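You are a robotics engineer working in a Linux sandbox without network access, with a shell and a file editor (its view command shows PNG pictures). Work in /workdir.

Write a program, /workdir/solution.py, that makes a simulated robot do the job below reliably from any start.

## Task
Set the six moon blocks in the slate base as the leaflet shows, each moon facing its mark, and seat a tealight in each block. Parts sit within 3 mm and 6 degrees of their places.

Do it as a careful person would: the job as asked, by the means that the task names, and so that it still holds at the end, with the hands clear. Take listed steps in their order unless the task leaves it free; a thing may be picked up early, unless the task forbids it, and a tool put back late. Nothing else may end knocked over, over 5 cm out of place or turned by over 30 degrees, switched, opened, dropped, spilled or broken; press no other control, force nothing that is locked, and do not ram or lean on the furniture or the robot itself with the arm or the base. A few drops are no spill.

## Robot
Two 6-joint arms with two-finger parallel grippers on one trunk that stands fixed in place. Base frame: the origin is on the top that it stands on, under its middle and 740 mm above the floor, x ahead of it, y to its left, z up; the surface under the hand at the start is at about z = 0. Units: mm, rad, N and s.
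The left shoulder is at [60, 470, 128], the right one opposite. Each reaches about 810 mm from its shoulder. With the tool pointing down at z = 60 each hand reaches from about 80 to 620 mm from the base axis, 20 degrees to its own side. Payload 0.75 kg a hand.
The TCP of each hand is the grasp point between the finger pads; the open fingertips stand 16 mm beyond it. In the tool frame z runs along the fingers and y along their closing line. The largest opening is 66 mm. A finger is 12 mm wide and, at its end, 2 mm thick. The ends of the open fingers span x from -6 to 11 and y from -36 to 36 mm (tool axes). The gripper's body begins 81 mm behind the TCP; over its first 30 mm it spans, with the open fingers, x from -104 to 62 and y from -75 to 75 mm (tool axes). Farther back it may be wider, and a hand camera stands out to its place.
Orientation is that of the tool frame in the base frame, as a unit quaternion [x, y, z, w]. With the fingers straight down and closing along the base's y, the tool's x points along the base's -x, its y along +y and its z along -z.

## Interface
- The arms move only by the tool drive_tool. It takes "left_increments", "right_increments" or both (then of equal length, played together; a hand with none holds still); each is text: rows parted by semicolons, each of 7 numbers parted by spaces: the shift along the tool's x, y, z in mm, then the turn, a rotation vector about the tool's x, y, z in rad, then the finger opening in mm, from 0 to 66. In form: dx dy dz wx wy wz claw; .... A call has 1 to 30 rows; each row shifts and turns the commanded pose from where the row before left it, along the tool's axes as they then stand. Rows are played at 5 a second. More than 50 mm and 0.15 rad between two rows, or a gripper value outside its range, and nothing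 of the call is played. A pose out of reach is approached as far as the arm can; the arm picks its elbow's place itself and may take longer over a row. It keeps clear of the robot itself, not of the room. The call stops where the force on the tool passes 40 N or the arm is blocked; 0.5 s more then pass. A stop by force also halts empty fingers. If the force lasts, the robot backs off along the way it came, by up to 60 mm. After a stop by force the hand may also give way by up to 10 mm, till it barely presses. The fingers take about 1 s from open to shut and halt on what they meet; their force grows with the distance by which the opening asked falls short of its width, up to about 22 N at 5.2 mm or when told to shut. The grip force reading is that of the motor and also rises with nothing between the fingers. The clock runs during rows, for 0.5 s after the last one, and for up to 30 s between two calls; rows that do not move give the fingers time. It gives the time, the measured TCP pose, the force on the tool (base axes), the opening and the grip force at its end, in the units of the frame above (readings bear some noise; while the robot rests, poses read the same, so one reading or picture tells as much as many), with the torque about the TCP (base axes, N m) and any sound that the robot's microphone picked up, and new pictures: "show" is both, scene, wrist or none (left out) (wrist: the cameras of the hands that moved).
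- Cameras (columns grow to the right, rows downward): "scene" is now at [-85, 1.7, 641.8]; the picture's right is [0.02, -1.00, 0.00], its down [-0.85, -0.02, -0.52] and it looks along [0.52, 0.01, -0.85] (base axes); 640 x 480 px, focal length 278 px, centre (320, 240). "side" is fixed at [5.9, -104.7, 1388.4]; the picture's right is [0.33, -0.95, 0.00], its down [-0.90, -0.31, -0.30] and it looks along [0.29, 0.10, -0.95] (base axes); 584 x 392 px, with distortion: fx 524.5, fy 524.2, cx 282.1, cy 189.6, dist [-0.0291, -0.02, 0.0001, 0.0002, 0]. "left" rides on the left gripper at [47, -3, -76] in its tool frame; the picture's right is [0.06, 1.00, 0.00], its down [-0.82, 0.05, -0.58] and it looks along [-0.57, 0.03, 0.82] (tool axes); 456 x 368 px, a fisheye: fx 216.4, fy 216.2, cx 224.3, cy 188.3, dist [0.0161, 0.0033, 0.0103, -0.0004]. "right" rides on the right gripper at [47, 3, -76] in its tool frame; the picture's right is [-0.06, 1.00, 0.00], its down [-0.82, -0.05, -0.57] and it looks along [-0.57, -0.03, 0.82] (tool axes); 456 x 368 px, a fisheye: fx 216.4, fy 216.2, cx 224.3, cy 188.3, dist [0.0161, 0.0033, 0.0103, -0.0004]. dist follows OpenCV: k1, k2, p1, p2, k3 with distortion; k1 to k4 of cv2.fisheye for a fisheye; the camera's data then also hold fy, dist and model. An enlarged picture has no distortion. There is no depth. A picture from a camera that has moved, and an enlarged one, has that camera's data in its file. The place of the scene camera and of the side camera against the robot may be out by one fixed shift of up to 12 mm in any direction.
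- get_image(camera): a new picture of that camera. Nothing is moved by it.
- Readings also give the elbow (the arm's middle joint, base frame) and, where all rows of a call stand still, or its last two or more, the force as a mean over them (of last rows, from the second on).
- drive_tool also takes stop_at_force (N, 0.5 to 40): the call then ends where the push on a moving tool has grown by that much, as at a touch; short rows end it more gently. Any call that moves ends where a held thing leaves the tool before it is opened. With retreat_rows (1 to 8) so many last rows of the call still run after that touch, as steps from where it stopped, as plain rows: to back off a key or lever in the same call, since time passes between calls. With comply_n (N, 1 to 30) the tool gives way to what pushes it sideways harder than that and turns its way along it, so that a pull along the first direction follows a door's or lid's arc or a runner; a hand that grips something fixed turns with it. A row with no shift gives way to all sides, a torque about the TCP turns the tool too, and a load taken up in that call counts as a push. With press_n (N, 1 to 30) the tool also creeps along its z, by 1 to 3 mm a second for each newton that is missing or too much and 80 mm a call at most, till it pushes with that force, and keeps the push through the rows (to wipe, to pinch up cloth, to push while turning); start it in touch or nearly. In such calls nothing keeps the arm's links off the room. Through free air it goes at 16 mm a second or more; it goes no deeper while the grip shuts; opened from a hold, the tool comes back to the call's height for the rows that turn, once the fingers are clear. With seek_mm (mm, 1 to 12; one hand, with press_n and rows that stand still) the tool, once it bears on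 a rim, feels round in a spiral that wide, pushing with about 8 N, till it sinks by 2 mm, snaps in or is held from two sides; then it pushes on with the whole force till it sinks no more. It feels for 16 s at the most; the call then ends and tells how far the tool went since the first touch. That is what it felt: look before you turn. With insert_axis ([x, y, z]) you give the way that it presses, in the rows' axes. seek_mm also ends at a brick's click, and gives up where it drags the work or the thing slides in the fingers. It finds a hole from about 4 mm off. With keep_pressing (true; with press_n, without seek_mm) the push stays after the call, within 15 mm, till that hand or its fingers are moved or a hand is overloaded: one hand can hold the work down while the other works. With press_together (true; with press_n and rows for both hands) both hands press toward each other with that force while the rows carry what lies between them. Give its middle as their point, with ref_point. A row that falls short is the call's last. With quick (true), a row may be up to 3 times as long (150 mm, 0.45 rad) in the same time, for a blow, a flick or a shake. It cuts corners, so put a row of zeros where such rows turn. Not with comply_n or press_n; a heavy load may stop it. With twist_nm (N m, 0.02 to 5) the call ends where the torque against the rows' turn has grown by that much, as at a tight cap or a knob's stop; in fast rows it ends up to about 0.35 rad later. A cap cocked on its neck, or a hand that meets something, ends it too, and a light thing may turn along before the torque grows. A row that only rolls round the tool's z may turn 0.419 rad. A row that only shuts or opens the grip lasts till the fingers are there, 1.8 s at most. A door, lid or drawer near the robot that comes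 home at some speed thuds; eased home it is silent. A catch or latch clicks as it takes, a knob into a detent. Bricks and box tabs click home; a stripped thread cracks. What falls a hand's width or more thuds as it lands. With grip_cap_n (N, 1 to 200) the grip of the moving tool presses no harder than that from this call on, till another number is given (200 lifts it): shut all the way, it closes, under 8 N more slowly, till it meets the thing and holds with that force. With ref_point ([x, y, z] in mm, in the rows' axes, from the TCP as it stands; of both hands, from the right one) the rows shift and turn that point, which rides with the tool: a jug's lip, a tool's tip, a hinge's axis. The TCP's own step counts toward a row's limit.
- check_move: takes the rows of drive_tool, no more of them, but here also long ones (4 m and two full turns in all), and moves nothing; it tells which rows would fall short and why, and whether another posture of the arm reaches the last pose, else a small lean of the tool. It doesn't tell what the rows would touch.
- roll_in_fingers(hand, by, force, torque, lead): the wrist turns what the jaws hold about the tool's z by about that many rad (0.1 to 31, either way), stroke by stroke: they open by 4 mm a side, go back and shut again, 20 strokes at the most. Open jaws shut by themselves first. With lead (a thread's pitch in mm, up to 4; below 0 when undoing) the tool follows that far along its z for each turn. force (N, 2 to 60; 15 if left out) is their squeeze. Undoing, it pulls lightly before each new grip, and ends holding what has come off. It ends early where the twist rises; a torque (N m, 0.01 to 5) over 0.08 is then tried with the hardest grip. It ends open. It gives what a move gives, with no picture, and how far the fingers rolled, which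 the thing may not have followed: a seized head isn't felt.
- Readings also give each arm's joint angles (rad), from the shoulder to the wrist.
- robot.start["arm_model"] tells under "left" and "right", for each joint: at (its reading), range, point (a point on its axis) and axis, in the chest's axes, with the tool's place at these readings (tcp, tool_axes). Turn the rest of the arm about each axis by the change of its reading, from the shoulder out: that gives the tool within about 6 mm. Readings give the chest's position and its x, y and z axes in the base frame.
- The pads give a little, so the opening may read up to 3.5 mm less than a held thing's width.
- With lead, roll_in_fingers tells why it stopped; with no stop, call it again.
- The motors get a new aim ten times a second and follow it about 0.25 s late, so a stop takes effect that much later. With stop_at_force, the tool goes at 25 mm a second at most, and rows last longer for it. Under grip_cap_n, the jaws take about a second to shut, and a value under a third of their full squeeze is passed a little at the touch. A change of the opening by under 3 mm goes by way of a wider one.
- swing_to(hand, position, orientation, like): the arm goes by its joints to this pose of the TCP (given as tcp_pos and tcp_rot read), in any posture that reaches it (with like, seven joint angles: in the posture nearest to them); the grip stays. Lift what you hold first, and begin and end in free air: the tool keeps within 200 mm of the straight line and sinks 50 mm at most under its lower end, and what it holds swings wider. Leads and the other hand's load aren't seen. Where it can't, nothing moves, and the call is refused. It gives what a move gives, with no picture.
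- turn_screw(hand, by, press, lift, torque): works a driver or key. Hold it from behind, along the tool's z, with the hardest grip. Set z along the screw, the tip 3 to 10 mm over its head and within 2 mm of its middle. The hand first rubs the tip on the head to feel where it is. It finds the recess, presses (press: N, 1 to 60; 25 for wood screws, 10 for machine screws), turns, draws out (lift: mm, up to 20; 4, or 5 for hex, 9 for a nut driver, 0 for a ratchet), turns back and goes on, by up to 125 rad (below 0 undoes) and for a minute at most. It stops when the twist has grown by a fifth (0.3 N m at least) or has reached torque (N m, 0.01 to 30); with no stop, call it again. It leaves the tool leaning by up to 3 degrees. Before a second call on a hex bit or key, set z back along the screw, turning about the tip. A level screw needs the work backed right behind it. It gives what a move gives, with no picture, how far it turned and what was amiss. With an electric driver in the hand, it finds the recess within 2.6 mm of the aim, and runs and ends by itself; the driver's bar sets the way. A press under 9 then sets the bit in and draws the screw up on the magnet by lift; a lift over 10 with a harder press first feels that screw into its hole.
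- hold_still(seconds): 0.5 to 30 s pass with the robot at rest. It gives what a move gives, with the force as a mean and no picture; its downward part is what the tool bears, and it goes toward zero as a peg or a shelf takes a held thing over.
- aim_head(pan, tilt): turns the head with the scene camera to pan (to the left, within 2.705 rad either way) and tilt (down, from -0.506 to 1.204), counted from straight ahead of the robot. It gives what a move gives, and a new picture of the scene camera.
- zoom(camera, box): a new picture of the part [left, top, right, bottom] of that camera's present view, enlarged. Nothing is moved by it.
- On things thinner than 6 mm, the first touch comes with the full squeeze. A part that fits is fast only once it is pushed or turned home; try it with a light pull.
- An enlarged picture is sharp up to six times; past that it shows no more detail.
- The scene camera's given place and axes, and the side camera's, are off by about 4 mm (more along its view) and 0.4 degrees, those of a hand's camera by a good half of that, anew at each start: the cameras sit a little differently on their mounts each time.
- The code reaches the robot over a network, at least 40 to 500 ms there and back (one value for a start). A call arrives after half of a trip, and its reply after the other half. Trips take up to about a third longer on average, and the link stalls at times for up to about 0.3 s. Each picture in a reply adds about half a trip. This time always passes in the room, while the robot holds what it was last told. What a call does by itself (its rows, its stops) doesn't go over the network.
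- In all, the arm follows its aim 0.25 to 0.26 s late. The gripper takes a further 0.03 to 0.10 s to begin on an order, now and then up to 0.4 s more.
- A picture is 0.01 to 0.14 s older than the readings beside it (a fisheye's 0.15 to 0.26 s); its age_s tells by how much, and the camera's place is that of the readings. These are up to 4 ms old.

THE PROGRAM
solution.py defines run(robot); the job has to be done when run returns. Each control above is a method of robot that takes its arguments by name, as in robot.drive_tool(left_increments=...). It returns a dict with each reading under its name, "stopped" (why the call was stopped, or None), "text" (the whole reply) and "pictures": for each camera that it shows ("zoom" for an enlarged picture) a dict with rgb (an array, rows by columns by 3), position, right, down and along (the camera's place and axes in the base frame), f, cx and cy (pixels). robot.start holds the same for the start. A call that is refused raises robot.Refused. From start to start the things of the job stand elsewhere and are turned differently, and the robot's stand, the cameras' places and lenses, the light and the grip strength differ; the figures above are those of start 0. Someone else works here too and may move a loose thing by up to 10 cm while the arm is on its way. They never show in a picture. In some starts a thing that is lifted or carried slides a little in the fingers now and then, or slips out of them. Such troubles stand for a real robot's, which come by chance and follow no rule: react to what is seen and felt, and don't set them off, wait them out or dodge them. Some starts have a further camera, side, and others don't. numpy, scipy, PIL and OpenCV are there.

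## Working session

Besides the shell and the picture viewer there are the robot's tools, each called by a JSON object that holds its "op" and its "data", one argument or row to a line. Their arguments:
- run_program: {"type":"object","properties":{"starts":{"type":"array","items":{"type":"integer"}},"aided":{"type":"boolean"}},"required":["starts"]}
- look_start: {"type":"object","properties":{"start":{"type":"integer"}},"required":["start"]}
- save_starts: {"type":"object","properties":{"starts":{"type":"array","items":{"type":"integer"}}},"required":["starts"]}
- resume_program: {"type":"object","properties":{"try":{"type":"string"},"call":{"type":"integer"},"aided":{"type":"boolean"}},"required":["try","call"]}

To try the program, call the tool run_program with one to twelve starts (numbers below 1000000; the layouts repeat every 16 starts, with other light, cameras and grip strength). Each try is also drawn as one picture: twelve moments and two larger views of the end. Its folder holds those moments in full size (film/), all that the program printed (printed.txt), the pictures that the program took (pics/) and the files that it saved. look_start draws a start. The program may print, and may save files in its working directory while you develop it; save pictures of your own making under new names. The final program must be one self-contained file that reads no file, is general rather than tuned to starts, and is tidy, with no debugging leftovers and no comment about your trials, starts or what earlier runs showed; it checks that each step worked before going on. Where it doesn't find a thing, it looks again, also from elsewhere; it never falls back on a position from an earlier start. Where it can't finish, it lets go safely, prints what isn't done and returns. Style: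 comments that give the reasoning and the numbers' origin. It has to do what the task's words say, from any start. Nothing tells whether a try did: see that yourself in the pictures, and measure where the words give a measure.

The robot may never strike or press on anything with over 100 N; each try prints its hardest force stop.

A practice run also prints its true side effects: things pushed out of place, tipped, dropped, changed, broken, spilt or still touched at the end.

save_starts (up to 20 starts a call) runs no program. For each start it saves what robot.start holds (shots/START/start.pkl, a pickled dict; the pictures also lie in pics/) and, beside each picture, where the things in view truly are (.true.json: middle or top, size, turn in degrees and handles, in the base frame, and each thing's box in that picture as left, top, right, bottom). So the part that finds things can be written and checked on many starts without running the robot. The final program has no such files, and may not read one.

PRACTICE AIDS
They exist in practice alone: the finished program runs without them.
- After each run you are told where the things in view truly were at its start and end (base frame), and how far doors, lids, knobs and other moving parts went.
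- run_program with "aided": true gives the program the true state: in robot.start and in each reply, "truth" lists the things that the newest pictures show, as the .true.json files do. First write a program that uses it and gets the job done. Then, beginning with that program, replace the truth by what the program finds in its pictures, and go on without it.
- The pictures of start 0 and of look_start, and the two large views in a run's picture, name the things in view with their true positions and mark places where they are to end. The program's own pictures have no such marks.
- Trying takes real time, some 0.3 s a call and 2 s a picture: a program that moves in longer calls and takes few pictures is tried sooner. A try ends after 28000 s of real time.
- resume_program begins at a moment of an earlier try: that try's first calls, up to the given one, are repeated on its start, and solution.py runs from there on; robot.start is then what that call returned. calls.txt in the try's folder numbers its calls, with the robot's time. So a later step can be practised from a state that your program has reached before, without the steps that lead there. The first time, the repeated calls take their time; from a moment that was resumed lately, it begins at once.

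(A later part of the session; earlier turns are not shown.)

```bash
cd /workdir; cat src/p4_arm.py src/p6_plan.py
```

```text
# ---------------------------------------------------------------- the arms
# Links and limits are those of robot.start["arm_model"]. Joints: waist, shoulder, elbow,
# forearm roll, wrist pitch, wrist roll. The left arm counts its waist and rolls the other way.
UPPER_ARM, FOREARM, WRIST_TO_TCP, ELBOW_BEND = 305.85, 300.0, 199.7, 0.196
# The limits leave 0.13 rad for the joints' errors, and keep elbow and wrist from stretching out.
LOWEST = np.array([-2.92, -1.68, 0.70, -2.92, 0.30, -2.92])
HIGHEST = np.array([2.92, 1.09, 2.97, 2.92, 2.06, 2.92])
STRETCHED = 0.5                             # in passing, the elbow may open this far
# How far an order has to lead each joint before it moves, as measured by small steps to and fro.
FRICTION = np.array([2.5, 10, 8, 3, 3.5, 3]) / 1000
FULL_OPENING = 66.0
DOWN = turn(1, np.pi)                       # the fingers straight down


def spaced(path, length=30.0, angle=0.13):
    """Poses along a fine path, a row apart; the first and last rows are shorter, to ease."""
    steps = untwist(inv(path[:-1]) @ path[1:])
    rows = np.r_[0, np.cumsum(np.maximum(norm(steps[:, :3]) / length, norm(steps[:, 3:]) / angle) + 1e-9)]
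    count = int(np.ceil(rows[-1])) + 2
    pace = np.minimum(np.minimum(np.arange(count) + 1, count - np.arange(count)), 3)
    marks = np.cumsum(pace) / pace.sum() * rows[-1]
    k = np.clip(np.searchsorted(rows, marks) - 1, 0, len(steps) - 1)
    return path[k] @ twist(steps[k] * ((marks - rows[k]) / np.diff(rows)[k])[:, None])


class Arm:
    """Moves one arm by true poses: those in the map, as against those that its motors read."""

    def __init__(self, robot, hand):
        self.robot, self.hand = robot, hand
        self.shoulder = np.add(robot.start["chest position"], robot.start["arm_model"][hand]["point"][1])
        self.mirror = np.array([-1, 1, 1, -1, 1, -1]) if hand == "left" else np.ones(6)
        self.read(robot.start)
        # The last posture ordered, the way each joint last moved, and the order's lead apart from friction.
        self.order, self.sense, self.sag = self.motors, np.zeros(6), np.zeros(6)
        self.opening = FULL_OPENING
        self.lessons, self.weights, self.trim = [], np.zeros(12), np.zeros(6)
        self.shunned = []                   # poses that were part of a step that failed

    # ---- kinematics

    def elbow_frame(self, q):
        return (shift(*self.shoulder) @ turn(2, q[..., 0]) @ turn(1, q[..., 1] + ELBOW_BEND)
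                @ shift(z=UPPER_ARM) @ turn(1, q[..., 2] - ELBOW_BEND))

    def tool(self, q):
        return (self.elbow_frame(q) @ shift(z=FOREARM) @ turn(2, q[..., 3]) @ turn(1, q[..., 4])
                @ turn(2, q[..., 5]) @ shift(z=WRIST_TO_TCP))

    def joints(self, T):
        """The posture with the elbow up. Out of reach it has the elbow straight."""
        wrist = T[..., :3, 3] - WRIST_TO_TCP * T[..., :3, 2] - self.shoulder
        bend = np.arccos(np.clip((norm(wrist) ** 2 - UPPER_ARM ** 2 - FOREARM ** 2) / (2 * UPPER_ARM * FOREARM), -1, 1))
        lean = (np.arctan2(norm(wrist[..., :2]), wrist[..., 2])
                - np.arctan2(FOREARM * np.sin(bend), UPPER_ARM + FOREARM * np.cos(bend)))
        q = np.stack([np.arctan2(wrist[..., 1], wrist[..., 0]), lean - ELBOW_BEND, bend + ELBOW_BEND], -1)
        R = inv(self.elbow_frame(q)) @ T
        return np.concatenate([q, np.stack([np.arctan2(R[..., 1, 2], R[..., 0, 2]), lean_of(R),
                                            np.arctan2(R[..., 2, 1], -R[..., 2, 0])], -1)], -1)

    def strain(self, T):
        """A cost for holding the tool so: it grows as the arm stretches, and is endless past a limit."""
        q = self.joints(T)
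        cost = (np.maximum(1.2 - q[..., 2], 0) / 0.3) ** 2
        for other in self.shunned:
            cost = cost + 2.0 * (norm(q - self.joints(other)) < 0.3)
        return np.where(((q > LOWEST) & (q < HIGHEST)).all(-1), cost, np.inf)

    # ---- the error of the readings

    def causes(self, q):
        """What the joints' own offsets, a shift of the map and one of the fingers would each add.

        Their sizes are the usual ones: 3 degrees, 8 mm for the scene camera, 3 mm for the hand's.
        """
        T = self.tool(q)
        shifted = [shift(*step) @ T for step in 8 * np.eye(3)] + [T @ shift(*step) for step in 3 * np.eye(3)]
        return np.stack([q * 0 + offset for offset in 0.05 * np.eye(6)]
                        + [wrapped(self.joints(other) - self.joints(T)) for other in shifted], -1)

    def error(self, q):
        """True joints less read ones. What the last look left unexplained holds near its posture."""
        near = np.exp(-(norm(q - self.lessons[-1][0]) / 0.8) ** 2) if self.lessons else 0 * q[..., 0]
        return self.causes(q) @ self.weights + near[..., None] * self.trim

    def learn(self, T):
        """Takes in that the tool is truly at T now."""
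        q = self.joints(T)
        self.lessons.append((q, q - self.motors))
        postures, errors = map(np.array, zip(*self.lessons))
        # Play and bending leave about 0.008 rad a joint unexplained.
        causes = self.causes(postures).reshape(-1, 12) / 0.008
        self.weights = np.linalg.solve(causes.T @ causes + np.eye(12), causes.T @ errors.ravel() / 0.008)
        self.trim = errors[-1] - self.causes(q) @ self.weights

    @property
    def T(self):
        q = self.motors
        for _ in range(3):
            q = self.motors + self.error(q)
        return self.tool(q)

    # ---- driving

    def read(self, reply):
        # The joints give the finer orientation, the TCP's reading the finer position.
        T = self.tool(np.delete(reply[self.hand + "_joint angles"], 2) * self.mirror)
        self.motors = self.joints(pose(T[:3, :3], reply[self.hand + "_tcp_pos"]))
        self.width = reply[self.hand + "_width"]

    def play(self, orders):
        """Sends these postures as rows."""
        for part in np.array_split(orders, (len(orders) + 29) // 30):
            aims = self.tool(np.vstack([self.order, part]))
            rows = "; ".join(" ".join(f"{value:.5f}" for value in [*step, self.opening])
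                             for step in untwist(inv(aims[:-1]) @ aims[1:]))
            reply = self.robot.drive_tool(**{self.hand + "_increments": rows})
            self.read(reply)
            self.order = part[-1]
            if reply["stopped"] or "as far as the arm can" in reply["text"]:
                self.order = self.motors
                raise Trouble(f"the {self.hand} arm fell short: {reply['stopped'] or 'out of reach'}")

    def follow(self, path, length=30.0, touching=False):
        """Drives along true poses in rows of this length, leading each joint against its friction."""
        q = self.joints(spaced(np.concatenate([[self.T], path]), length))
        orders, turning_point = [], self.motors
        for posture in q - self.error(q):
            ahead = posture - turning_point
            moves = (ahead * self.sense > 0) | (np.abs(ahead) > 0.0015)
            self.sense = np.where(moves, np.sign(ahead), self.sense)
            turning_point = np.where(moves, posture, turning_point)
            orders.append(posture + self.sag + self.sense * FRICTION)
        # The soft joints take about a second to come to rest.
        self.play(np.array(orders + orders[-1:] * 2))
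        if not touching:
            self.sag = self.order - self.motors - self.sense * FRICTION

    def swung(self, T, angle):
        """T as a turn of the waist would carry it."""
        return shift(*self.shoulder) @ turn(2, angle) @ shift(*-self.shoulder) @ T

    def set_fingers(self, opening):
        self.opening = opening
        self.play(np.array([self.order] * 4))


# ---------------------------------------------------------------- planning
# Leaning the tool about its closing line keeps the pads flat on the part and adds to the reach.
# Past 36 degrees a part's weight works hard against the grip, so that is a last resort.
TILTS = np.radians([0, 8, -8, 16, -16, 23, -23, 30, -30, 36, -36, 44, -44, 52, -52])
LEANING = (TILTS / np.radians(35)) ** 2 + np.maximum(np.degrees(np.abs(TILTS)) - 36, 0) / 2
TURNS = turn(2, np.arange(24) * np.pi / 12)
# Setting a thing down on the way costs as much as a long stretch or a tight squeeze.
DETOUR = 5.0
Move = collections.namedtuple("Move", "cost thing hand grasp end final")


def grasps(shape):
    """The tool's poses in a part's frame, by the side that it faces and by its lean.

    A block is held 24 mm under its top, near its centre of mass. A tealight is held by its top
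    8 mm, so the fingertips stay 2 mm above the block when it is seated.
    """
    depth = 24.0 if shape in BLOCKS else 9.0 - 3 * np.abs(np.sin(TILTS))
    return TURNS[:, None] @ shift(z=shape.height - depth) @ DOWN @ turn(1, TILTS) @ shift(z=-FINGERTIP)


def crowding(table, poses, opening, *without):
    """A cost for having the hand at these poses: it grows as other things come near."""
    room = table.clearance(poses, hand_points(opening), *without)
    return np.where(room > 3, (np.maximum(16 - room, 0) / 7) ** 2, np.inf)


class Planner:
    """Finds the cheapest next move for one thing."""

    def __init__(self, table, hands, thing):
        self.table, self.hands, self.thing = table, hands, thing
        self.grasps = grasps(thing.shape)
        self.sides = np.arange(0, len(TURNS), 6 if thing.shape in BLOCKS else 1)
        self.taking = self.costs(thing.T)[0]

    def costs(self, T):
        """The cost of a grip on the thing at the poses T @ TURNS, by turn, hand, side and lean."""
        tools = T @ self.grasps
        costs = np.stack([np.maximum(hand.strain(tools), hand.strain(shift(z=HOVER) @ tools))
                          for hand in self.hands]) + LEANING
        reached = np.isfinite(costs).any(0)
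        # The fingers may come right down to the block that a tealight stands in.
        under = [block for block in self.table.blocks if norm(recess(block)[:3, 3] - T[:3, 3]) < 20]
        costs[:, reached] += crowding(self.table, tools[reached], opening_for(self.thing.shape), self.thing, *under)
        return costs[:, (np.arange(len(TURNS))[:, None] + self.sides) % len(TURNS)].swapaxes(0, 1)

    def cheapest(self, T, costs, final):
        """The cheapest move to one of the poses T @ TURNS, which have these costs."""
        total = self.taking + costs
        k, hand, side, lean = np.unravel_index(np.argmin(total), total.shape)
        return Move(total.min(), self.thing, self.hands[hand], self.grasps[self.sides[side], lean], T @ TURNS[k], final)

    def aside(self, onward=0.0, dislike=lambda poses: 0.0):
        """The cheapest move to a free spot. It counts the next grip there, and `onward` for that grip."""
        best = self.cheapest(self.thing.T, np.full((1, 1, 1, 1), np.inf), False)
        good_enough = self.taking.min() + np.min(onward) + DETOUR + 1.5
        for spot in self.table.free_spots(self.thing):
            if best.cost <= good_enough:
                break
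            there = self.costs(spot)
            later = (there + onward).min((1, 2, 3)) + dislike(spot @ TURNS) + DETOUR
            best = min(best, self.cheapest(spot, there + later[:, None, None, None], False), key=lambda move: move.cost)
        return best

    def toward(self, destination):
        """The cheapest move to the destination or on the way there. A tealight has no front."""
        giving = self.costs(destination)[:1 if self.thing.shape in BLOCKS else None]
        if self.table.intruders(self.thing, destination):
            giving += np.inf
        best = self.cheapest(destination, giving, True)
        if best.cost > self.taking.min() + giving.min() + DETOUR:
            best = min(best, self.aside(giving.min(0)), key=lambda move: move.cost)
        return best


def vantage(table, hands, point, distance, worth=lambda eyes: 0):
    """A hand, and a pose in which its camera looks at a point from a place of much worth."""
    yaw, tilt = grid(np.arange(24) * np.pi / 12, np.radians([-20, -10, 0, 10, 20, 30])).T
    options = []
    for hand in hands:
        cameras = shift(*point) @ turn(2, yaw) @ DOWN @ turn(1, tilt) @ pose(hand.mount[:3, :3]) @ shift(z=-distance)
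        tools = cameras @ inv(hand.mount)
        costs = hand.strain(tools) + tilt ** 2 - worth(cameras[:, :3, 3]) + 0.1 * np.abs(hand.joints(tools)[:, 5])
        costs[table.clearance(tools, hand_points(FULL_OPENING)) < 35] = np.inf
        options.append((costs.min(), hand, tools[np.argmin(costs)]))
    cost, hand, T = min(options, key=lambda option: option[0])
    if not np.isfinite(cost):
        raise Trouble("no hand can get a view of the place")
    return hand, T
```

```bash
cd /workdir; cat src/p5_hand.py
```

```text
# ---------------------------------------------------------------- the hands
FINGERTIP = 16.0                            # beyond the TCP
MARGIN = 20.0                               # covers the arm's errors and its cutting of corners
HOVER = 60.0                                # a grip is begun and ended this far above its place


def hand_points(opening):
    """Points on the fingers, the camera, the gripper's body and the wrist, in the tool's frame."""
    finger = np.vstack([grid(xs, ys, [z]) for z, xs, ys in (
        (16, (-5, 5), (1,)), (6, (-8, 7), (1, 7)), (-4, (-12, 9), (2, 12)), (-14, (-15, 11), (3, 17)),
        (-30, (-15, 18), (4, 32)), (-45, (-15, 20), (5, 45)), (-65, (-20, 20), (45,)))]) + [0, opening / 2, 0]
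    return np.vstack([finger, finger * [1, -1, 1], grid([32, 62], [-20, 20], [-72]),
                      grid(np.linspace(-104, 62, 6), np.linspace(-75, 75, 5), [-81]),
                      grid([-104, -20, 62], [-75, 0, 75], [-130]), grid([-45, 45], [-45, 45], [-200, -245])])


def opening_for(shape):
    return min(shape.width + 18, FULL_OPENING)


def slipped(v):
    """A held part's shift and turn about the fingertips, where they pinch it."""
    return shift(z=FINGERTIP) @ twist(v) @ shift(z=-FINGERTIP)


class Hand(Arm):
    """An arm with its camera, and the part that it holds."""
    # This part of the fisheye's view holds the fingers and the table under them.
    PICTURE_BOX, MIDDLE_BOX = [75, 20, 375, 290], [154, 118, 294, 258]

    def __init__(self, robot, hand, table):
        super().__init__(robot, hand)
        self.table, self.mat = table, None
        self.held, self.grip = None, np.eye(4)          # the held part, and its pose in the tool's frame
        self.mount = inv(self.tool(self.motors)) @ View(robot.start["pictures"][hand], 1.0).given
        # Parked straight ahead of its shoulder, the arm hides little from the scene camera.
        self.parking = shift(*self.shoulder[:2] + [210, 0], 300) @ DOWN

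    # ---- getting about

    def arc(self, stops):
        """A path through these poses, by the joints so as to stay in reach, and just over what is in the way.

        It also gives the room that this path has to spare; that is negative if the margin isn't kept.
        """
        postures, legs = self.joints(stops), []
        for a, b, p, q in zip(stops, stops[1:], postures, postures[1:]):
            count = int(norm(a[:3, 3] - b[:3, 3]) / 15 + np.abs(p - q).max() / 0.12) + 2
            legs.append(self.tool(np.linspace(p, q, count)))
            legs[-1][:, 2, 3] = np.linspace(a[2, 3], b[2, 3], count)
        path, lifts = np.concatenate(legs), np.arange(0.0, 200.0, 10.0)
        room = self.table.clearance(shift(z=lifts)[:, None] @ path, self.body(), self.held)
        enough = room >= np.minimum(MARGIN, room[-1] - 0.5)
        need = lifts[np.argmax(enough[::-1].cumprod(0)[::-1], 0)]
        way = np.r_[0, np.cumsum(norm(np.diff(path[:, :2, 3], axis=0)))]
        path = shift(z=(need - np.maximum(np.abs(way - way[:, None]) - 15, 0)).max(1)) @ path
        spare = room[-1].min() - min(MARGIN, room[-1, [0, -1]].min() - 1)
        stretched = self.joints(path)[:, 2].min() < min(STRETCHED, postures[:, 2].min() - 0.05)
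        return np.concatenate([path, stops[-1:]]), -np.inf if stretched else spare

    def route(self, goal):
        """To get round the pole or the leaflet, the arm draws in toward its shoulder or its parking place."""
        ends = np.array([self.T, goal])
        out = ends[:, :2, 3] - self.shoulder[:2]
        detours = [shift(*(-unit(out) * np.clip(norm(out) - 260, 0, pull)[:, None]).T) @ ends for pull in (0, 60, 120, 200)]
        detours.append([shift(*self.parking[:2, 3], ends[:, 2, 3].max()) @ DOWN])
        best, most = None, -MARGIN / 2
        for detour in detours:
            path, spare = self.arc(np.array([ends[0], *detour, goal]))
            if spare >= 0:
                return path
            if spare > most:
                best, most = path, spare
        if best is None:
            raise Trouble(f"the {self.hand} hand has no free way")
        return best

    def travel(self, goal):
        self.follow(self.route(goal))

    def park(self):
        if norm(self.T[:3, 3] - self.parking[:3, 3]) > 40:
            self.travel(self.parking)

    # ---- looking

    def picture(self, box=PICTURE_BOX):
        view = View(self.robot.zoom(camera=self.hand, box=box)["pictures"]["zoom"], self.mat)
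        self.mat = view.mat
        return view

    def fingers(self, T):
        return [(FingerShape(side, self.width), T) for side in (-1, 1)]

    def find_mount(self):
        """The camera sits some millimetres off its given place; the fingertips show by how much."""
        view, given, fingers = self.picture(), self.mount, self.fingers(np.eye(4))
        fit = Fit(lambda x: [(view, shift(*x) @ given, fingers, [0, 1])], [3, 3, 3], (20, 14, 9, 6, 4, 3, 2))
        self.mount = shift(*fit.x) @ given
        note("mount", dict(x=fit.x))

    def roughly(self, view, members, wanted, moved, spread, count):
        """A random search for the twist x that best lays outlines, moved by moved(x), on the picture.

        The members' poses, and what `moved` gives, are in the tool's frame.
        """
        back, up = inv(self.mount), self.T[2, :3] @ self.mount[:3, :3]
        scene, edges = [(shape, back @ T) for shape, T in members], [np.zeros((0, 7))]
        for k in wanted:
            part, T = outline_in(view, scene, k, up), members[k][1]
            edges.append(np.c_[apply(T, part[:, :3]), part[:, 3:6] @ T[:3, :3].T, part[:, 6]])
        edges = np.vstack(edges)
        if len(edges) < 10:
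            return np.zeros(6)
        edges = edges[::1 + len(edges) // 300]

        def score(guesses, blur):
            return in_batches(view.match, back @ moved(guesses), edges, blur) - 0.004 * norm(guesses / spread) ** 2

        guesses = spread * self.table.rng.standard_normal((count, 6))
        return narrow(score, guesses, (5, 4, 3, 2, 2, 1.5), self.table.rng)[0]

    def match(self, view, things, widened):
        """Fits to a picture the hand's pose, x[:6], its grip, x[6:12], and the first three things' places."""
        guess, practised = self.T, len(self.lessons) > 1

        def members(x):
            T = guess @ twist(x[:6])
            return ([(thing.shape, slid(thing.T, v)) for thing, v in zip(things, x[12:].reshape(-1, 3))]
                    + [(thing.shape, thing.T) for thing in things[3:]]
                    + ([(self.held.shape, T @ slipped(x[6:12]) @ self.grip)] if self.held else []) + self.fingers(T))

        # At first the hand may be 15 mm and 6 degrees off; later looks find it within a third of that.
        doubt = np.repeat([4, 0.02] if practised and not widened else [9, 0.05], 3)
        sliding = np.array([8, 1.5, 8, 0.03, 0.25, 0.03] if widened else [3, 1.5, 3, 0.03, 0.07, 0.03])
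        if self.held and self.held.shape is TEALIGHT and not widened:
            # A disc tells little of its distance and lean, so it is taken to slide only downward.
            sliding = np.array([0.15, 0.5, 3, 0.003, 0.003, 0.003])
        x = np.zeros(21)
        nearby = [(shape, inv(guess) @ T) for shape, T in members(x)]
        wanted = [k for k, thing in enumerate(things) if thing.shape is not LEAFLET]
        x[:6] = self.roughly(view, nearby, wanted, lambda x: inv(twist(x)), doubt, 2000 if doubt[0] < 5 else 10000)
        if self.held:
            wanted.append(len(things))
            x[6:12] = self.roughly(view, nearby, wanted[-1:], slipped, sliding, 8000 if widened else 2000)
        return Fit(lambda x: [(view, guess @ twist(x[:6]) @ self.mount, members(x), wanted)],
                   np.r_[doubt, sliding, [0.5, 0.5, 0.005] * 3], (6, 4, 3, 2, 2), x)

    def look(self, target=None):
        """Finds the hand's true pose, how it holds its part, and the places of what is near."""
        view, guess, table = self.picture(), self.T, self.table
        things = sorted((thing for thing in table.things if thing is not self.held), key=lambda thing: (
            thing is not target, thing.shape.distance(apply(inv(thing.T), guess[:3, 3]))))
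        count = len(things)
        for widened in False, True:
            fit = self.match(view, things, widened)
            note("look", locals())
            if self.held and fit.support(count, unseen=0) < 0.6:
                trouble = f"the {self.held.shape.name} has slipped in the fingers"
            elif target and fit.support(0, unseen=1) < 0.5:
                trouble = f"the {target.shape.name} is no longer where it was"
            elif fit.support(*range(count), unseen=1) < 0.45:
                trouble = f"the {self.hand} hand's picture doesn't match the map"
            else:
                break
        else:
            raise Trouble(trouble)
        if fit.support(*range(count)):
            self.learn(guess @ twist(fit.x[:6]))
        if self.held:
            self.grip = slipped(fit.x[6:12]) @ self.grip
            self.held.T = self.T @ self.grip
        for thing, v in zip(things, fit.x[12:].reshape(-1, 3)):
            thing.T = slid(thing.T, v)
        table.read_moons(view, self.T @ self.mount, self.fingers(self.T))
        table.discover(view, self.T @ self.mount, False, self.fingers(self.T))

    def inspect(self, block):
        """Reads a block's sides in an enlarged picture; the block stands in the middle of the view."""
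        self.look(block)
        self.table.read_moons(self.picture(self.MIDDLE_BOX), self.T @ self.mount, self.fingers(self.T))

    # ---- taking and setting down

    def holding(self):
        """The pads give, so the opening reads up to 3.5 mm less than the part's width."""
        return bool(self.held) and self.width > self.held.shape.width - 6

    def body(self):
        """Points on the hand and on what it holds, in the tool's frame."""
        if not self.held:
            return hand_points(self.opening)
        return np.vstack([hand_points(self.width), apply(self.grip, self.held.shape.hull_points())])

    def arrive(self, target, goal, height):
        """Goes to at least this height above goal(), well clear of everything, and looks."""
        heights = height + np.arange(0.0, 100.0, 5.0)
        heights = heights[:max(1, np.sum(self.joints(shift(z=heights + 20) @ goal())[:, 2] > STRETCHED))]
        room = self.table.clearance(shift(z=heights) @ goal(), self.body(), self.held)
        above = shift(z=heights[np.argmax(room >= min(MARGIN, room.max()))]) @ goal()
        self.follow(np.concatenate([self.route(self.swung(shift(z=20) @ above, -0.02)), [self.swung(above, -0.006)]]))
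        self.look(target)

    def line_up(self, target, goal, height):
        """Comes down to this height above goal() and looks, till little is left to correct.

        A joint that turns round has play and friction to take up, which costs 1 to 3 mm. So the
        hand only sinks, and the waist stops about 1 mm short and always finishes the same way.
        """
        for _ in range(5):
            above = self.swung(shift(z=height) @ goal(), -0.002)
            start = shift(z=max(self.T[2, 3] - above[2, 3], 18)) @ self.swung(above, -0.012)
            self.follow([start, above], 10)
            self.look(target)
            off = np.abs(apply(self.T, self.feet()) - apply(self.swung(goal(), -0.002), self.feet()))[:, :2].max()
            note("line_up", locals())
            if off < 1.6:
                return

    def feet(self):
        """What has to find its way in, in the tool's frame: the held part's foot, or the fingertips."""
        if not self.held:
            return grid([0], [-20, 20], [FINGERTIP])
        half = BLOCK_SIDE / 2 if self.held.shape in BLOCKS else 0
        return apply(self.grip, grid([-half, half], [-half, half], [0]))

    def sink(self, goal):
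        """The last way down. The hand isn't turned any more, and the rest is corrected at once."""
        way = (apply(goal, self.feet()) - apply(self.T, self.feet())).mean(0)
        self.follow([shift(*way[:2], -3) @ self.T, shift(*way) @ self.T], 5, touching=True)

    def work_in(self, target, goal):
        """Sinks the held part to goal(), and gives how far its foot stays above that.

        Where it stops short, on the rim or by the joints' friction, the aim goes past the goal by
        what the picture shows to be missing. Steps of 2.5 mm keep the push under about 20 N.
        """
        lead = np.zeros(3)
        for _ in range(3):
            self.sink(shift(*lead) @ goal())
            self.look(target)
            miss = apply(self.T, self.feet()) - apply(goal(), self.feet())
            note("entered", dict(locals(), height=miss[:, 2].max()))
            if miss[:, 2].max() < 2:
                break
            lead -= np.clip(miss.mean(0), -2.5, 2.5)
        return miss[:, 2].max()

    def pick(self, thing, grasp):
        """Takes a thing; `grasp` is the tool's pose in the thing's frame."""
        def goal():
            return thing.T @ grasp

        depth = thing.top - apply(goal(), [0, 0, FINGERTIP])[2]
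        self.opening = opening_for(thing.shape)
        self.arrive(thing, goal, depth + 30)
        self.line_up(thing, goal, depth + 8)
        self.sink(goal())
        if (self.T - goal())[2, 3] > 1.5:
            self.sink(goal())
        self.set_fingers(0.0)
        if not -5 < self.width - thing.shape.width < 3:
            raise Trouble(f"the fingers didn't close on the {thing.shape.name}")
        self.held, self.grip = thing, inv(self.T) @ thing.T
        note("gripped", locals())
        self.grip[1, 3] -= apply(self.grip, thing.shape.middle)[1]         # the fingers centre it

    def place(self, target, destination):
        """Seats the held part in the target's pocket or recess; destination() is its pose there."""
        def goal():
            """The fingertips stay above the rim; a part that is held low falls the last bit."""
            T = destination() @ inv(self.grip)
            tips = apply(T, grid([-5, 5], [0], [FINGERTIP]))[:, 2].min() - destination()[2, 3]
            return shift(z=np.clip(RECESS_DEPTH + 0.5 - tips, 0, 3)) @ T

        self.arrive(target, goal, RECESS_DEPTH + 25)
        for _ in range(4):
            if self.table.clearance(goal()[None], hand_points(self.width), self.held, target) < 0:
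                raise Trouble(f"the {self.held.shape.name} has turned too far in the fingers")
            self.line_up(target, goal, RECESS_DEPTH + 8)
            # A part that is more than halfway in drops the rest of the way.
            if self.work_in(target, goal) < RECESS_DEPTH / 2:
                self.held.T = destination()
                return self.let_go()
        raise Trouble(f"the {self.held.shape.name} won't go into its place")

    def put_down(self, destination):
        """Sets the held part on the table, where a few millimetres don't matter."""
        def goal():
            return destination @ inv(self.grip)

        with contextlib.suppress(Trouble):
            self.arrive(None, goal, 25)
        if norm(self.T[:2, 3] - goal()[:2, 3]) > 40 or not self.holding():
            raise Trouble(f"the {self.held.shape.name} didn't get to the free spot")
        self.follow([shift(z=8) @ goal()], 10)
        self.sink(shift(z=-1.5) @ goal())
        self.held.T = shift(*(self.T @ self.grip - destination)[:2, 3]) @ destination
        self.let_go()

    def let_go(self):
        """Opens the fingers and draws the hand up."""
        self.set_fingers(opening_for(self.held.shape) if self.held else FULL_OPENING)
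        self.held = None
        self.follow([shift(z=45) @ self.T], 15)
```

```bash
cd /workdir; cat src/p7_job.py; cat dev/t_drop.py; cat dev/x_drop.py; cat dev/x_full.py dev/notes.py
```

```text
# ---------------------------------------------------------------- the job
LOOKOUTS = grid([300, 120, 480], [0, 250, -250, 430, -430], [20])       # a hand's picture spans about 300 mm


def berth(base, block):
    """A block's place in the base, with its moon to the mark."""
    return seat(base, block.shape.phase) @ turn(2, -block.moon_side() * np.pi / 2)


def apart(thing, T):
    """How far a thing's corners are from where they would be at the pose T; a tealight may be turned."""
    points = thing.shape.corners if thing.shape in BLOCKS else [[0, 0, 0], [0, 0, thing.shape.height]]
    return norm(apply(thing.T, points) - apply(T, points)).max()


class Job:
    def __init__(self, robot):
        shoulders = [np.add(robot.start["chest position"], robot.start["arm_model"][hand]["point"][1])
                     for hand in ("left", "right")]
        self.robot, self.table = robot, Table(robot, shoulders)
        self.hands = [Hand(robot, hand, self.table) for hand in ("left", "right")]
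        self.peeks, self.lookouts, self.begun = collections.Counter(), list(LOOKOUTS), False

    def park(self, *but):
        for hand in self.hands:
            if hand not in but:
                hand.park()

    def visit(self, hands, point, distance, worth=lambda eyes: 0):
        """Brings the handier of these hands' cameras to look at a point."""
        hand, T = vantage(self.table, hands, point, distance, worth)
        self.park(hand)
        hand.shunned.append(T)
        hand.travel(T)
        return hand

    def planner(self, thing):
        return Planner(self.table, self.hands, thing)

    # ---- what is done

    def block_is_set(self, pocket):
        base, block = self.table.first(BASE), self.table.first(BLOCKS[pocket])
        return bool(base and block and block.moon_side() is not None and apart(block, berth(base, block)) < 3.5)

    def tealight_in(self, block):
        return next((tealight for tealight in self.table.tealights if apart(tealight, recess(block)) < 2.7), None)

    def loose(self):
        """The blocks that are not set, in the leaflet's order, and the tealights that are not seated."""
        blocks = sorted(self.table.blocks, key=lambda block: block.shape.phase)
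        seated = [self.tealight_in(block) for block in blocks]
        return ([block for block in blocks if not self.block_is_set(block.shape.phase)]
                + [tealight for tealight in self.table.tealights if tealight not in seated])

    def undone(self):
        blocks = [self.table.first(shape) for shape in BLOCKS]
        return ([f"the {shape.name} is not set" for k, shape in enumerate(BLOCKS) if not self.block_is_set(k)]
                + [f"the {shape.name} has no tealight" for shape, block in zip(BLOCKS, blocks)
                   if not (block and self.tealight_in(block))])

    # ---- looking

    def begin(self):
        self.park()
        self.table.first_survey()
        for hand in self.hands:
            hand.find_mount()
        self.begun = True

    def practise(self, hand):
        """Two looks at the base show an arm the errors of its readings."""
        base = self.table.first(BASE)
        near_end = min((seat(base, pocket)[:3, 3] for pocket in (0, 5)), key=lambda end: norm(end - hand.shoulder))
        self.visit([hand], base.middle if hand.lessons else near_end, 280).look()

    def look_around(self):
        """Looks for what the scene camera can't see, from one more place above the table."""
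        if not self.lookouts:
            raise GivingUp(f"the {self.table.missing()[0].name} is nowhere to be seen")
        with contextlib.suppress(Trouble):
            self.visit(self.hands, self.lookouts.pop(0), 300).look()

    def find_moon(self, block):
        """Looks at the sides that have not been seen, or else turns one of them to the scene camera."""
        if block.moon.max() < -0.1 or np.sort(block.moon)[-2] >= 0.1:
            block.moon[:] = 0
        unseen = -turn(2, np.flatnonzero(block.moon > -0.45) * np.pi / 2)[:, :3, 1]

        def worth(eyes):
            return 5 * np.clip(unit(eyes - block.middle) @ block.T[:3, :3] @ unseen.T - 0.25, 0, 0.3).sum(1) / 0.3

        def dislike(poses):
            return 5 * (1 + (unit(poses[:, :3, 3]) * (poses[:, :3, :3] @ unseen[0])).sum(1))

        self.peeks[block] += 1
        if self.peeks[block] % 4:
            self.visit(self.hands, block.middle, 200, worth).inspect(block)
            note("peek", dict(moon=block.moon))
        else:
            self.move(block, None, lambda planner: planner.aside(dislike=dislike))

    # ---- moving things

    def ghosts(self):
        """The blocks as they will stand in the base."""
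        return [Thing(shape, seat(self.table.first(BASE), pocket)) for pocket, shape in enumerate(BLOCKS)]

    def out_of_the_way(self, planner, *places):
        """A move to a spot that is far from these places, and handy even when the base is full."""
        def dislike(poses):
            return sum(np.maximum(160 - norm(poses[:, :2, 3] - T[:2, 3]), 0) / 5 for T in places)

        with self.table.pretending(self.table.things + self.ghosts()):
            return planner.aside(dislike=dislike)

    def walled_in(self):
        """A loose thing that the blocks set before its turn would make hard to get at."""
        bare = [thing for thing in self.table.things if thing.shape in (BASE, LEAFLET)]

        def cost(thing, ghosts):
            with self.table.pretending(bare + ghosts):
                return self.planner(thing).taking.min()

        for thing in self.loose():
            ghosts = self.ghosts()[:thing.shape.phase if thing.shape in BLOCKS else None]
            if cost(thing, ghosts) > cost(thing, []) + DETOUR:
                return thing

    def making_room(self, move, places, plan):
        """The move, or else one that sets aside a neighbour which makes it much dearer."""
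        table, loose = self.table, self.loose()
        others = sorted((other for other in table.blocks + table.tealights if other is not move.thing), key=lambda other: (
            other not in loose, min(norm(other.T[:2, 3] - T[:2, 3]) for T in places)))
        for count in range(1, len(others) + 1):
            with table.pretending([thing for thing in table.things if thing not in others[:count]]):
                eased = plan(self.planner(move.thing)).cost
            # What is in its place already is taken out only if nothing else helps.
            if eased + DETOUR < move.cost and (others[count - 1] in loose or np.isinf(move.cost)):
                clearings = (self.out_of_the_way(self.planner(other), *places) for other in others[count - 1::-1])
                return next((clearing for clearing in clearings if clearing.cost + eased < move.cost), move)
        return move

    def move(self, thing, target, plan, *places):
        """Makes the move that plan(planner) gives, or room for it. Its end rides with the target."""
        move = plan(self.planner(thing))
        if move.cost > 2.5 * DETOUR:
            move = self.making_room(move, (thing.T, *places), plan)
        note("plan", locals())
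        if np.isinf(move.cost):
            raise Trouble(f"no hand can move the {thing.shape.name} as needed")
        thing, hand = move.thing, move.hand
        self.park(hand)
        # Should the move fail, the next plan prefers other postures.
        shunned = hand.shunned
        hand.shunned = shunned + [thing.T @ move.grasp, move.end @ move.grasp]
        relative = inv(target.T) @ move.end if move.final else None
        hand.pick(thing, move.grasp)
        if move.final:
            hand.place(target, lambda: target.T @ relative)
        else:
            hand.put_down(move.end)
        hand.shunned = shunned
        hand.park()
        self.table.survey(thing)

    def bring(self, thing, target, destination):
        self.move(thing, target, lambda planner: planner.toward(destination), destination)

    def seat_tealight(self, tealights):
        """Pairs the loose tealights with empty blocks so that few need a detour, and seats the first."""
        empty = [block for block in map(self.table.first, BLOCKS) if not self.tealight_in(block)]
        planners = [self.planner(tealight) for tealight in tealights]
        giving = [planners[0].costs(recess(block)).min(0) for block in empty]
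        costs = np.array([[min((planner.taking + give).min(), 2 * DETOUR) for give in giving] for planner in planners])
        # A tealight that lies askew on a block comes first, as it is in the way of any other.
        k, j = min(zip(*linear_sum_assignment(costs)), key=lambda pair: (tealights[pair[0]].T[2, 3] < 20, pair[1]))
        self.bring(tealights[k], empty[j], recess(empty[j]))

    # ---- the whole

    def step(self):
        """Does the next thing that the map shows to be left, in the leaflet's order."""
        table, base, loose = self.table, self.table.first(BASE), self.loose()
        pocket = next((pocket for pocket in range(6) if not self.block_is_set(pocket)), None)
        unpractised = [hand for hand in self.hands if len(hand.lessons) < 2]
        if not table.missing():
            self.lookouts = list(LOOKOUTS)
        if base and unpractised:
            self.practise(unpractised[0])
        elif table.missing() and (self.lookouts or not base or not loose):
            self.look_around()
        elif pocket is None:
            self.seat_tealight(loose)
        elif not (block := table.first(BLOCKS[pocket])):
            self.look_around()
        elif block.moon_side() is None:
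            self.find_moon(block)
        elif thing := self.walled_in():
            self.move(thing, None, self.out_of_the_way)
        else:
            self.bring(block, base, berth(base, block))

    def empty(self, hand):
        """Sets what a hand still holds on a free spot that suits its grip and its posture."""
        spots = (self.table.free_spots(hand.held)[:150, None] @ TURNS).reshape(-1, 4, 4)
        tools = spots @ inv(hand.grip)
        costs = (np.maximum(hand.strain(tools), hand.strain(shift(z=HOVER) @ tools))
                 + 2 * norm(hand.joints(tools) - hand.motors))
        best = np.argsort(costs)[:500]
        best = best[np.argmin(costs[best] + crowding(self.table, tools[best], FULL_OPENING, hand.held))]
        hand.shunned.append(tools[best])
        hand.put_down(spots[best])

    def clear_hands(self):
        for hand in self.hands:
            if hand.holding():
                self.empty(hand)
            elif hand.held:
                self.table.things.remove(hand.held)
                hand.held = None
            if hand.opening == 0:
                hand.let_go()
        self.park()

    def work(self):
        """Twelve moves and about as many looks do the job; the rest of the steps are for mishaps."""
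        troubles = 0
        for _ in range(90):
            note("step", locals())
            try:
                if not self.begun:
                    self.begin()
                elif troubles:
                    self.clear_hands()
                    self.table.survey()
                if not self.undone():
                    return
                self.step()
                troubles = 0
            except (Trouble, self.robot.Refused) as trouble:
                print(trouble)
                troubles += 1
                if troubles == 8:
                    raise GivingUp("eight tries in a row have failed") from trouble


def run(robot):
    job = Job(robot)
    try:
        job.work()
    except GivingUp as reason:
        print(f"Giving up: {reason}.")
    for _ in range(3):
        with contextlib.suppress(Trouble, robot.Refused):
            job.clear_hands()
    print("; ".join(job.undone()) or "All six blocks are set, each with its tealight.")
"""offline: finds the dropped parts of x_drop runs. usage: t_drop.py [-v] RUN[:k]..."""
import sys,pickle,time; sys.path.insert(0,'/workdir/dev')
import core; from core import *
from rec import *
np.set_printoptions(precision=1,suppress=True,linewidth=200)
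V='-v' in sys.argv
def note(k,L):
    if V and k=='identify': print('      ',L['shape'].name,L['thing'].middle.round(0),'lean %.0f'%np.degrees(lean_of(L['thing'].T)),'sup',L['support'] and round(L['support'],2),{x:round(L[x],2) for x in('mark','merit') if x in L})
    if V and k=='end': print('      end',L)
core.note=note
S={s.name:s for s in BLOCKS+[BASE,LEAFLET,TEALIGHT]}; ims=[]
class RB:
    def get_image(s,camera): return s.L[s.n][2]
    def zoom(s,camera,box): return s.L[s.n+1][2]
def overlay(tb,view,things):
    im=np.clip(view.rgb*view.mat,0,255).astype(np.uint8)[:,:,::-1].copy(); cam=tb.camera(view)
    for t in things:
        sc=[(t.shape,inv(cam)@t.T)]+[(sh,inv(cam)@T) for sh,T in tb.members(t)]
        e=outline_in(view,sc,0,cam[2,:3])
        for p in view.pixels(apply(sc[0][1],e[:,:3])): cv2.circle(im,tuple(int(round(v)) for v in p),2,(255,0,0),-1)
    return cv2.resize(im[60:420,80:560],(320,240),interpolation=cv2.INTER_AREA)
for a in [a for a in sys.argv[1:] if a!='-v']:
    run,*only=a.split(':'); L=load(run); D=pickle.load(open('/workdir/runs/%s/drops.pkl'%run,'rb')); rb=RB(); rb.L=L; rb.start=L[0][2]
    sh=[np.add(rb.start["chest position"], rb.start["arm_model"][h]["point"][1]) for h in ("left","right")]; found=[]
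    for k,d in enumerate(D):
        if only and k>int(only[0]): break
        tb=Table(rb,sh); rb.n=d['n']; tb.correction,tb.mat=d['correction'],d['mat']
        tb.things=[Thing(S[n],T) for n,T in d['things']]+found; view=tb.overview(); n0=len(tb.things); t0=time.time()
        tb.missing=lambda: [S[d['shape']]] if len(tb.things)==n0 else []
        un=tb.unexplained; cam=tb.camera(view); px=view.pixels(apply(inv(cam),d['mid']))
        tb.unexplained=lambda *a: [p for p in un(*a) if norm(p-px).min()<8]
        V='-v' in sys.argv and (not only or k==int(only[0]))
        pics=tb.discover(view,cam,True); new=tb.things[n0:]; close=tb.closeup(d['mid'][None])
        (getattr(tb,'read_faces',None) or tb.read_moons)(close,tb.camera(close))
        found=found+new; t=d['truth']
        print(run[4:],k,d['shape'][:9],'tilt',t['tilt'],'z',t['centre'][2],'->',*[(x.middle-d['mid'],'lean %.0f'%np.degrees(lean_of(x.T))) for x in new] or ['NOT FOUND'],'%.1fs'%(time.time()-t0),flush=True)
        if t['tilt'] or not new: ims.append(overlay(tb,close,new))
while len(ims)%5: ims.append(ims[0]*0)
if ims: cv2.imwrite('/tmp/m.png',np.vstack([np.hstack(ims[i:i+5]) for i in range(0,len(ims),5)]))
import sys, time, traceback, pickle; sys.path.insert(0,'/workdir/dev')
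from rec import Rec
note=lambda *a:None
def run(robot):
    rb=Rec(robot); job=Job(rb); tb=job.table; job.begin()
    while [h for h in job.hands if len(h.lessons)<2]: job.step()
    base=tb.first(BASE); seed=int(abs(base.T[0,3]*7+base.T[1,3])); rng=np.random.default_rng(seed); out=[]
    bx=[t for t in rb.start['truth'] if 'base' in t['name']][0]['centre']; off=base.middle-bx
    def drop(thing,dest,lean):
        mv=job.planner(thing).toward(dest)
        if not mv.final:
            p=job.planner(thing); mv=p.cheapest(dest,p.costs(dest),True)
        if not np.isfinite(mv.cost): return print('skip',thing.shape.name)
        h=mv.hand; job.park(h); h.pick(thing,mv.grasp)
        T=mv.end@inv(h.grip)
        if lean:
            opts=[shift(z=12)@T@slipped([0,0,0,0,s*lean,0]) for s in(1,-1)]
            opts=[o for o in opts if np.isfinite(h.strain(o))]
            for o in opts:
                while tb.clearance(o[None],hand_points(66),thing)<12: o[2,3]+=5
            if opts: T=min(opts,key=lambda o:o[2,3])
        h.travel(shift(z=15)@T); h.follow([T],10); where=(h.T@h.grip)
        h.let_go(); h.park(); tb.things.remove(thing)
        tb.overview(); tr=rb.log[-1][2]['truth']
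        c=[t for t in tr if t['name'].split()[-1] in thing.shape.name and ('tea' in t['name'] or t['name'].startswith(thing.shape.name[:-6]))]
        c=[t for t in c if all(norm(np.array(t['centre'])+off-x.middle)>12 for x in tb.things+done)]
        if not c: return print('not in view',thing.shape.name)
        t=min(c,key=lambda t:norm(np.array(t['centre'])+off-where[:3,3])); mid=np.array(t['centre'])+off
        print(thing.shape.name,'dropped from',where[:3,3].round(0),'lean %.0f'%np.degrees(lean_of(where)),'->',t['centre'],t['yaw'],t['tilt'])
        n=len(rb.log)-1; tb.closeup(mid+grid([-30,30],[-30,30],[-30,30]))
        rec=dict(n=n,shape=thing.shape.name,truth=t,mid=mid,things=[(x.shape.name,x.T.copy()) for x in tb.things],correction=tb.correction,mat=tb.mat)
        ghost=Thing(thing.shape,shift(*mid-thing.shape.middle)); done.append(ghost)
        size=norm(thing.shape.corners-thing.shape.middle).max()*1.6
        tb.fixtures.append((Box(size,size,size),shift(*mid-[0,0,size/2])))
        try:
            hd=job.visit(job.hands,mid,170); hd.look(); rec.update(hn=len(rb.log)-1,hT=hd.T,mount=hd.mount,hmat=hd.mat,width=hd.width)
            hd.shunned=[]
        except Trouble as e: print(e)
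        out.append(rec); pickle.dump(out,open('drops.pkl','wb'))
    done=[]; tb.discover=lambda *a,**k:[]
    blocks=sorted(tb.blocks,key=lambda b:b.shape.phase); tea=list(tb.tealights)
    def rnd(lo,hi):
        a=rng.uniform(0,6.28); r=rng.uniform(lo,hi); return shift(r*np.cos(a),r*np.sin(a),rng.uniform(14,30))
    jobs=[]
    if MODE(seed)=='A':
        jobs+=[(b,lambda k=k:rnd(3,40)@seat(base,k)@turn(2,rng.normal(0,.15)),0.9*(k in(2,5))) for k,b in enumerate(blocks) if k!=4 and k!=1]
        jobs+=[(t,lambda k=k:rnd(5,30)@recess(blocks[1+3*k]),0) for k,t in enumerate(tea[:2])]
        jobs+=[(t,lambda k=k:rnd(10,45)@seat(base,1+3*k),0) for k,t in enumerate(tea[2:4])]
        jobs+=[(t,lambda t=t:shift(z=60)@tb.free_spots(t)[0],1.1) for k,t in enumerate(tea[4:])]
    else:
        near=lambda b:min([t for t in tea if t in tb.things],key=lambda t:norm(t.middle-b.middle))
        jobs+=[(lambda b=b:near(b),lambda b=b,k=k:rnd(*[(3,15),(22,34)][k%2])@recess(b),0) for k,b in enumerate(blocks)]
    for thing,dest,lean in jobs:
        try: drop(thing() if callable(thing) else thing,dest(),lean)
        except (Trouble,rb.Refused) as e:
            print('trouble',e)
            with contextlib.suppress(Trouble): job.clear_hands()
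        except Exception: print(traceback.format_exc()[-600:]); return
MODE=lambda seed:'A' if seed%5<3 else 'B'
import sys, time, traceback; sys.path.insert(0,'/workdir/dev')
from rec import Rec, compare
import notes; notes.G=globals(); note=notes.note
run0=run
def run(robot):
    import builtins
    rb=Rec(robot); t0=time.time(); f=open('notes.txt','w'); p0=builtins.print
    def p(*a,**k): p0(*a,**k,file=f,flush=True)
    def both(*a,**k): p0(*a,**k); p('###',*a,**k)
    notes.print=p; globals()['print']=both
    try: run0(rb)
    except BaseException: both(traceback.format_exc()[-700:])
    finally: rb.save(); import pickle; pickle.dump(notes.LOOKS,open('looks.pkl','wb'))
    both('real %.0f cpu %.0f'%(time.time()-t0,time.process_time()))
"""dev only: logging hooks"""
import numpy as np, cv2, time
np.set_printoptions(precision=2, suppress=True, linewidth=200)
G={}
cnt=[0]; LOOKS=[]
def deg(x): return np.r_[x[:3],np.degrees(x[3:6])]
def draw(view, scenes, fit, n=0, sc=1):
    im=np.clip(view.rgb*view.mat,0,255).astype(np.uint8)[:,:,::-1].copy()
    im=cv2.resize(im,None,fx=sc,fy=sc,interpolation=cv2.INTER_CUBIC)
    _,cam,mem,_=scenes(fit.x)[n]
    for (m,k),(edges,at,right,w,sl) in getattr(fit,'marks',{}).items():
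        if m!=n: continue
        p=view.pixels(G['apply'](G['inv'](cam)@mem[k][1],edges[:,:3])); r=((p-at)*right).sum(1)
        for a,b,c in zip(p,r,w):
            cv2.circle(im,tuple(int(v) for v in np.rint((a+.5)*sc-.5)),1,(0,255,0) if abs(b)<max(1.2,sl[0]) and c>0 else (0,0,255),-1)
    return im
def clock(h): return getattr(h.robot,'last',{}).get('clock',0)
def note(kind,L):
    s=L.get('self'); inv,untwist=G['inv'],G['untwist']
    if kind=='look':
        f=L['fit']; cnt[0]+=1; th=L['things']; t=L['target']; r=s.robot
        tr=[x for x in r.log[-1][2].get('truth',[]) if s.held and x['name'].split()[-1] in s.held.shape.name]
        if tr: c=min((np.array(x['centre']) for x in tr),key=lambda c:np.linalg.norm(c-L['guess'][:3,3]))
        print(f"  L{cnt[0]} t{clock(s)} {s.hand[0]}{' WIDE' if L['widened'] else ''} at {L['guess'][:3,3].round(0)} dT",deg(f.x[:6]).round(1),'sup %d/%d'%(sum(f.found.values()),sum(f.seen.values())),
              'tgt %.2f %s'%(f.support(0,unseen=-1), (f.x[12:15]*[1,1,57.3]).round(1)) if t else '', 'held %.2f %s'%(f.support(len(th),unseen=-1),deg(f.x[6:12]).round(1)) if s.held else '',
              'tru-tcp %s'%(c-r.last[s.hand+'_tcp_pos']).round(0) if tr else '')
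        import state; S=state.shapes(G)
        LOOKS.append(dict(call=len(r.log)-1,n=cnt[0],hand=s.hand,guess=L['guess'],mount=s.mount,mat=s.mat,width=s.width,held=s.held and S.index(s.held.shape),grip=s.grip,x=f.x,things=[(S.index(x.shape),x.T) for x in th]))
        if G.get('SAVE',True): cv2.imwrite('look%03d.jpg'%cnt[0],draw(L['view'],f.scenes,f))
    elif kind in('line_up','entered'):
        g=L['goal'](); T=s.T; P=s.grip if s.held else G['shift'](z=16)
        e=(T@P)[:3,3]-(g@P)[:3,3]; r=np.degrees(untwist(T@inv(g))[3:])
        print('    ',kind,'off %.2f'%L.get('off',L.get('height')),e,r,'sag',(s.sag*1000).round(0).tolist(),'F',s.robot.last[s.hand+'_contact_force'])
    elif kind=='gripped':
        print('    gripped w',s.width,'grip err',deg(untwist(inv(s.T)@L['thing'].T@L['grasp'])))
    elif kind=='plan':
        b=L['move']; print('plan',b.thing.shape.name,b.thing.middle[:2].round(0),'' if b.thing is L['thing'] else '(ROOM for %s)'%L['thing'].shape.name,'%.1f'%b.cost,b.hand.hand,'final' if b.final else 'via %s'%b.end[:2,3],'tilt %.0f'%(180-np.degrees(G['lean_of'](b.grasp))))
    elif kind in ('check','closeup'):
        sup=L['support']; th=L['thing']
        if kind=='closeup' or sup is None or sup<.8 or L['moved']>1.5: print('  ',kind,th.shape.name,th.middle.round(0),'sup',sup and round(sup,2),(L['T']-th.T)[:2,3],'%.1f'%np.degrees(G['yaw_of'](L['T']@inv(th.T))))
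    elif kind=='identify':
        if G.get('VERB'): print('   ident',L['shape'].name,L['thing'].middle.round(0),L['support'])
    elif kind=='step':
        import state; n=len(s.table.robot.log)-1; state.save(s,'state%04d.pkl'%n,G,L['troubles']); print('-- call',n+G.get('CALL0',0),'t',clock(s.hands[0]),'missing',[x.name for x in s.table.missing()]); s.table.robot.save()if G.get('EVERY') else 0
    else: print(kind,{k:v for k,v in L.items() if k!='self'})
```

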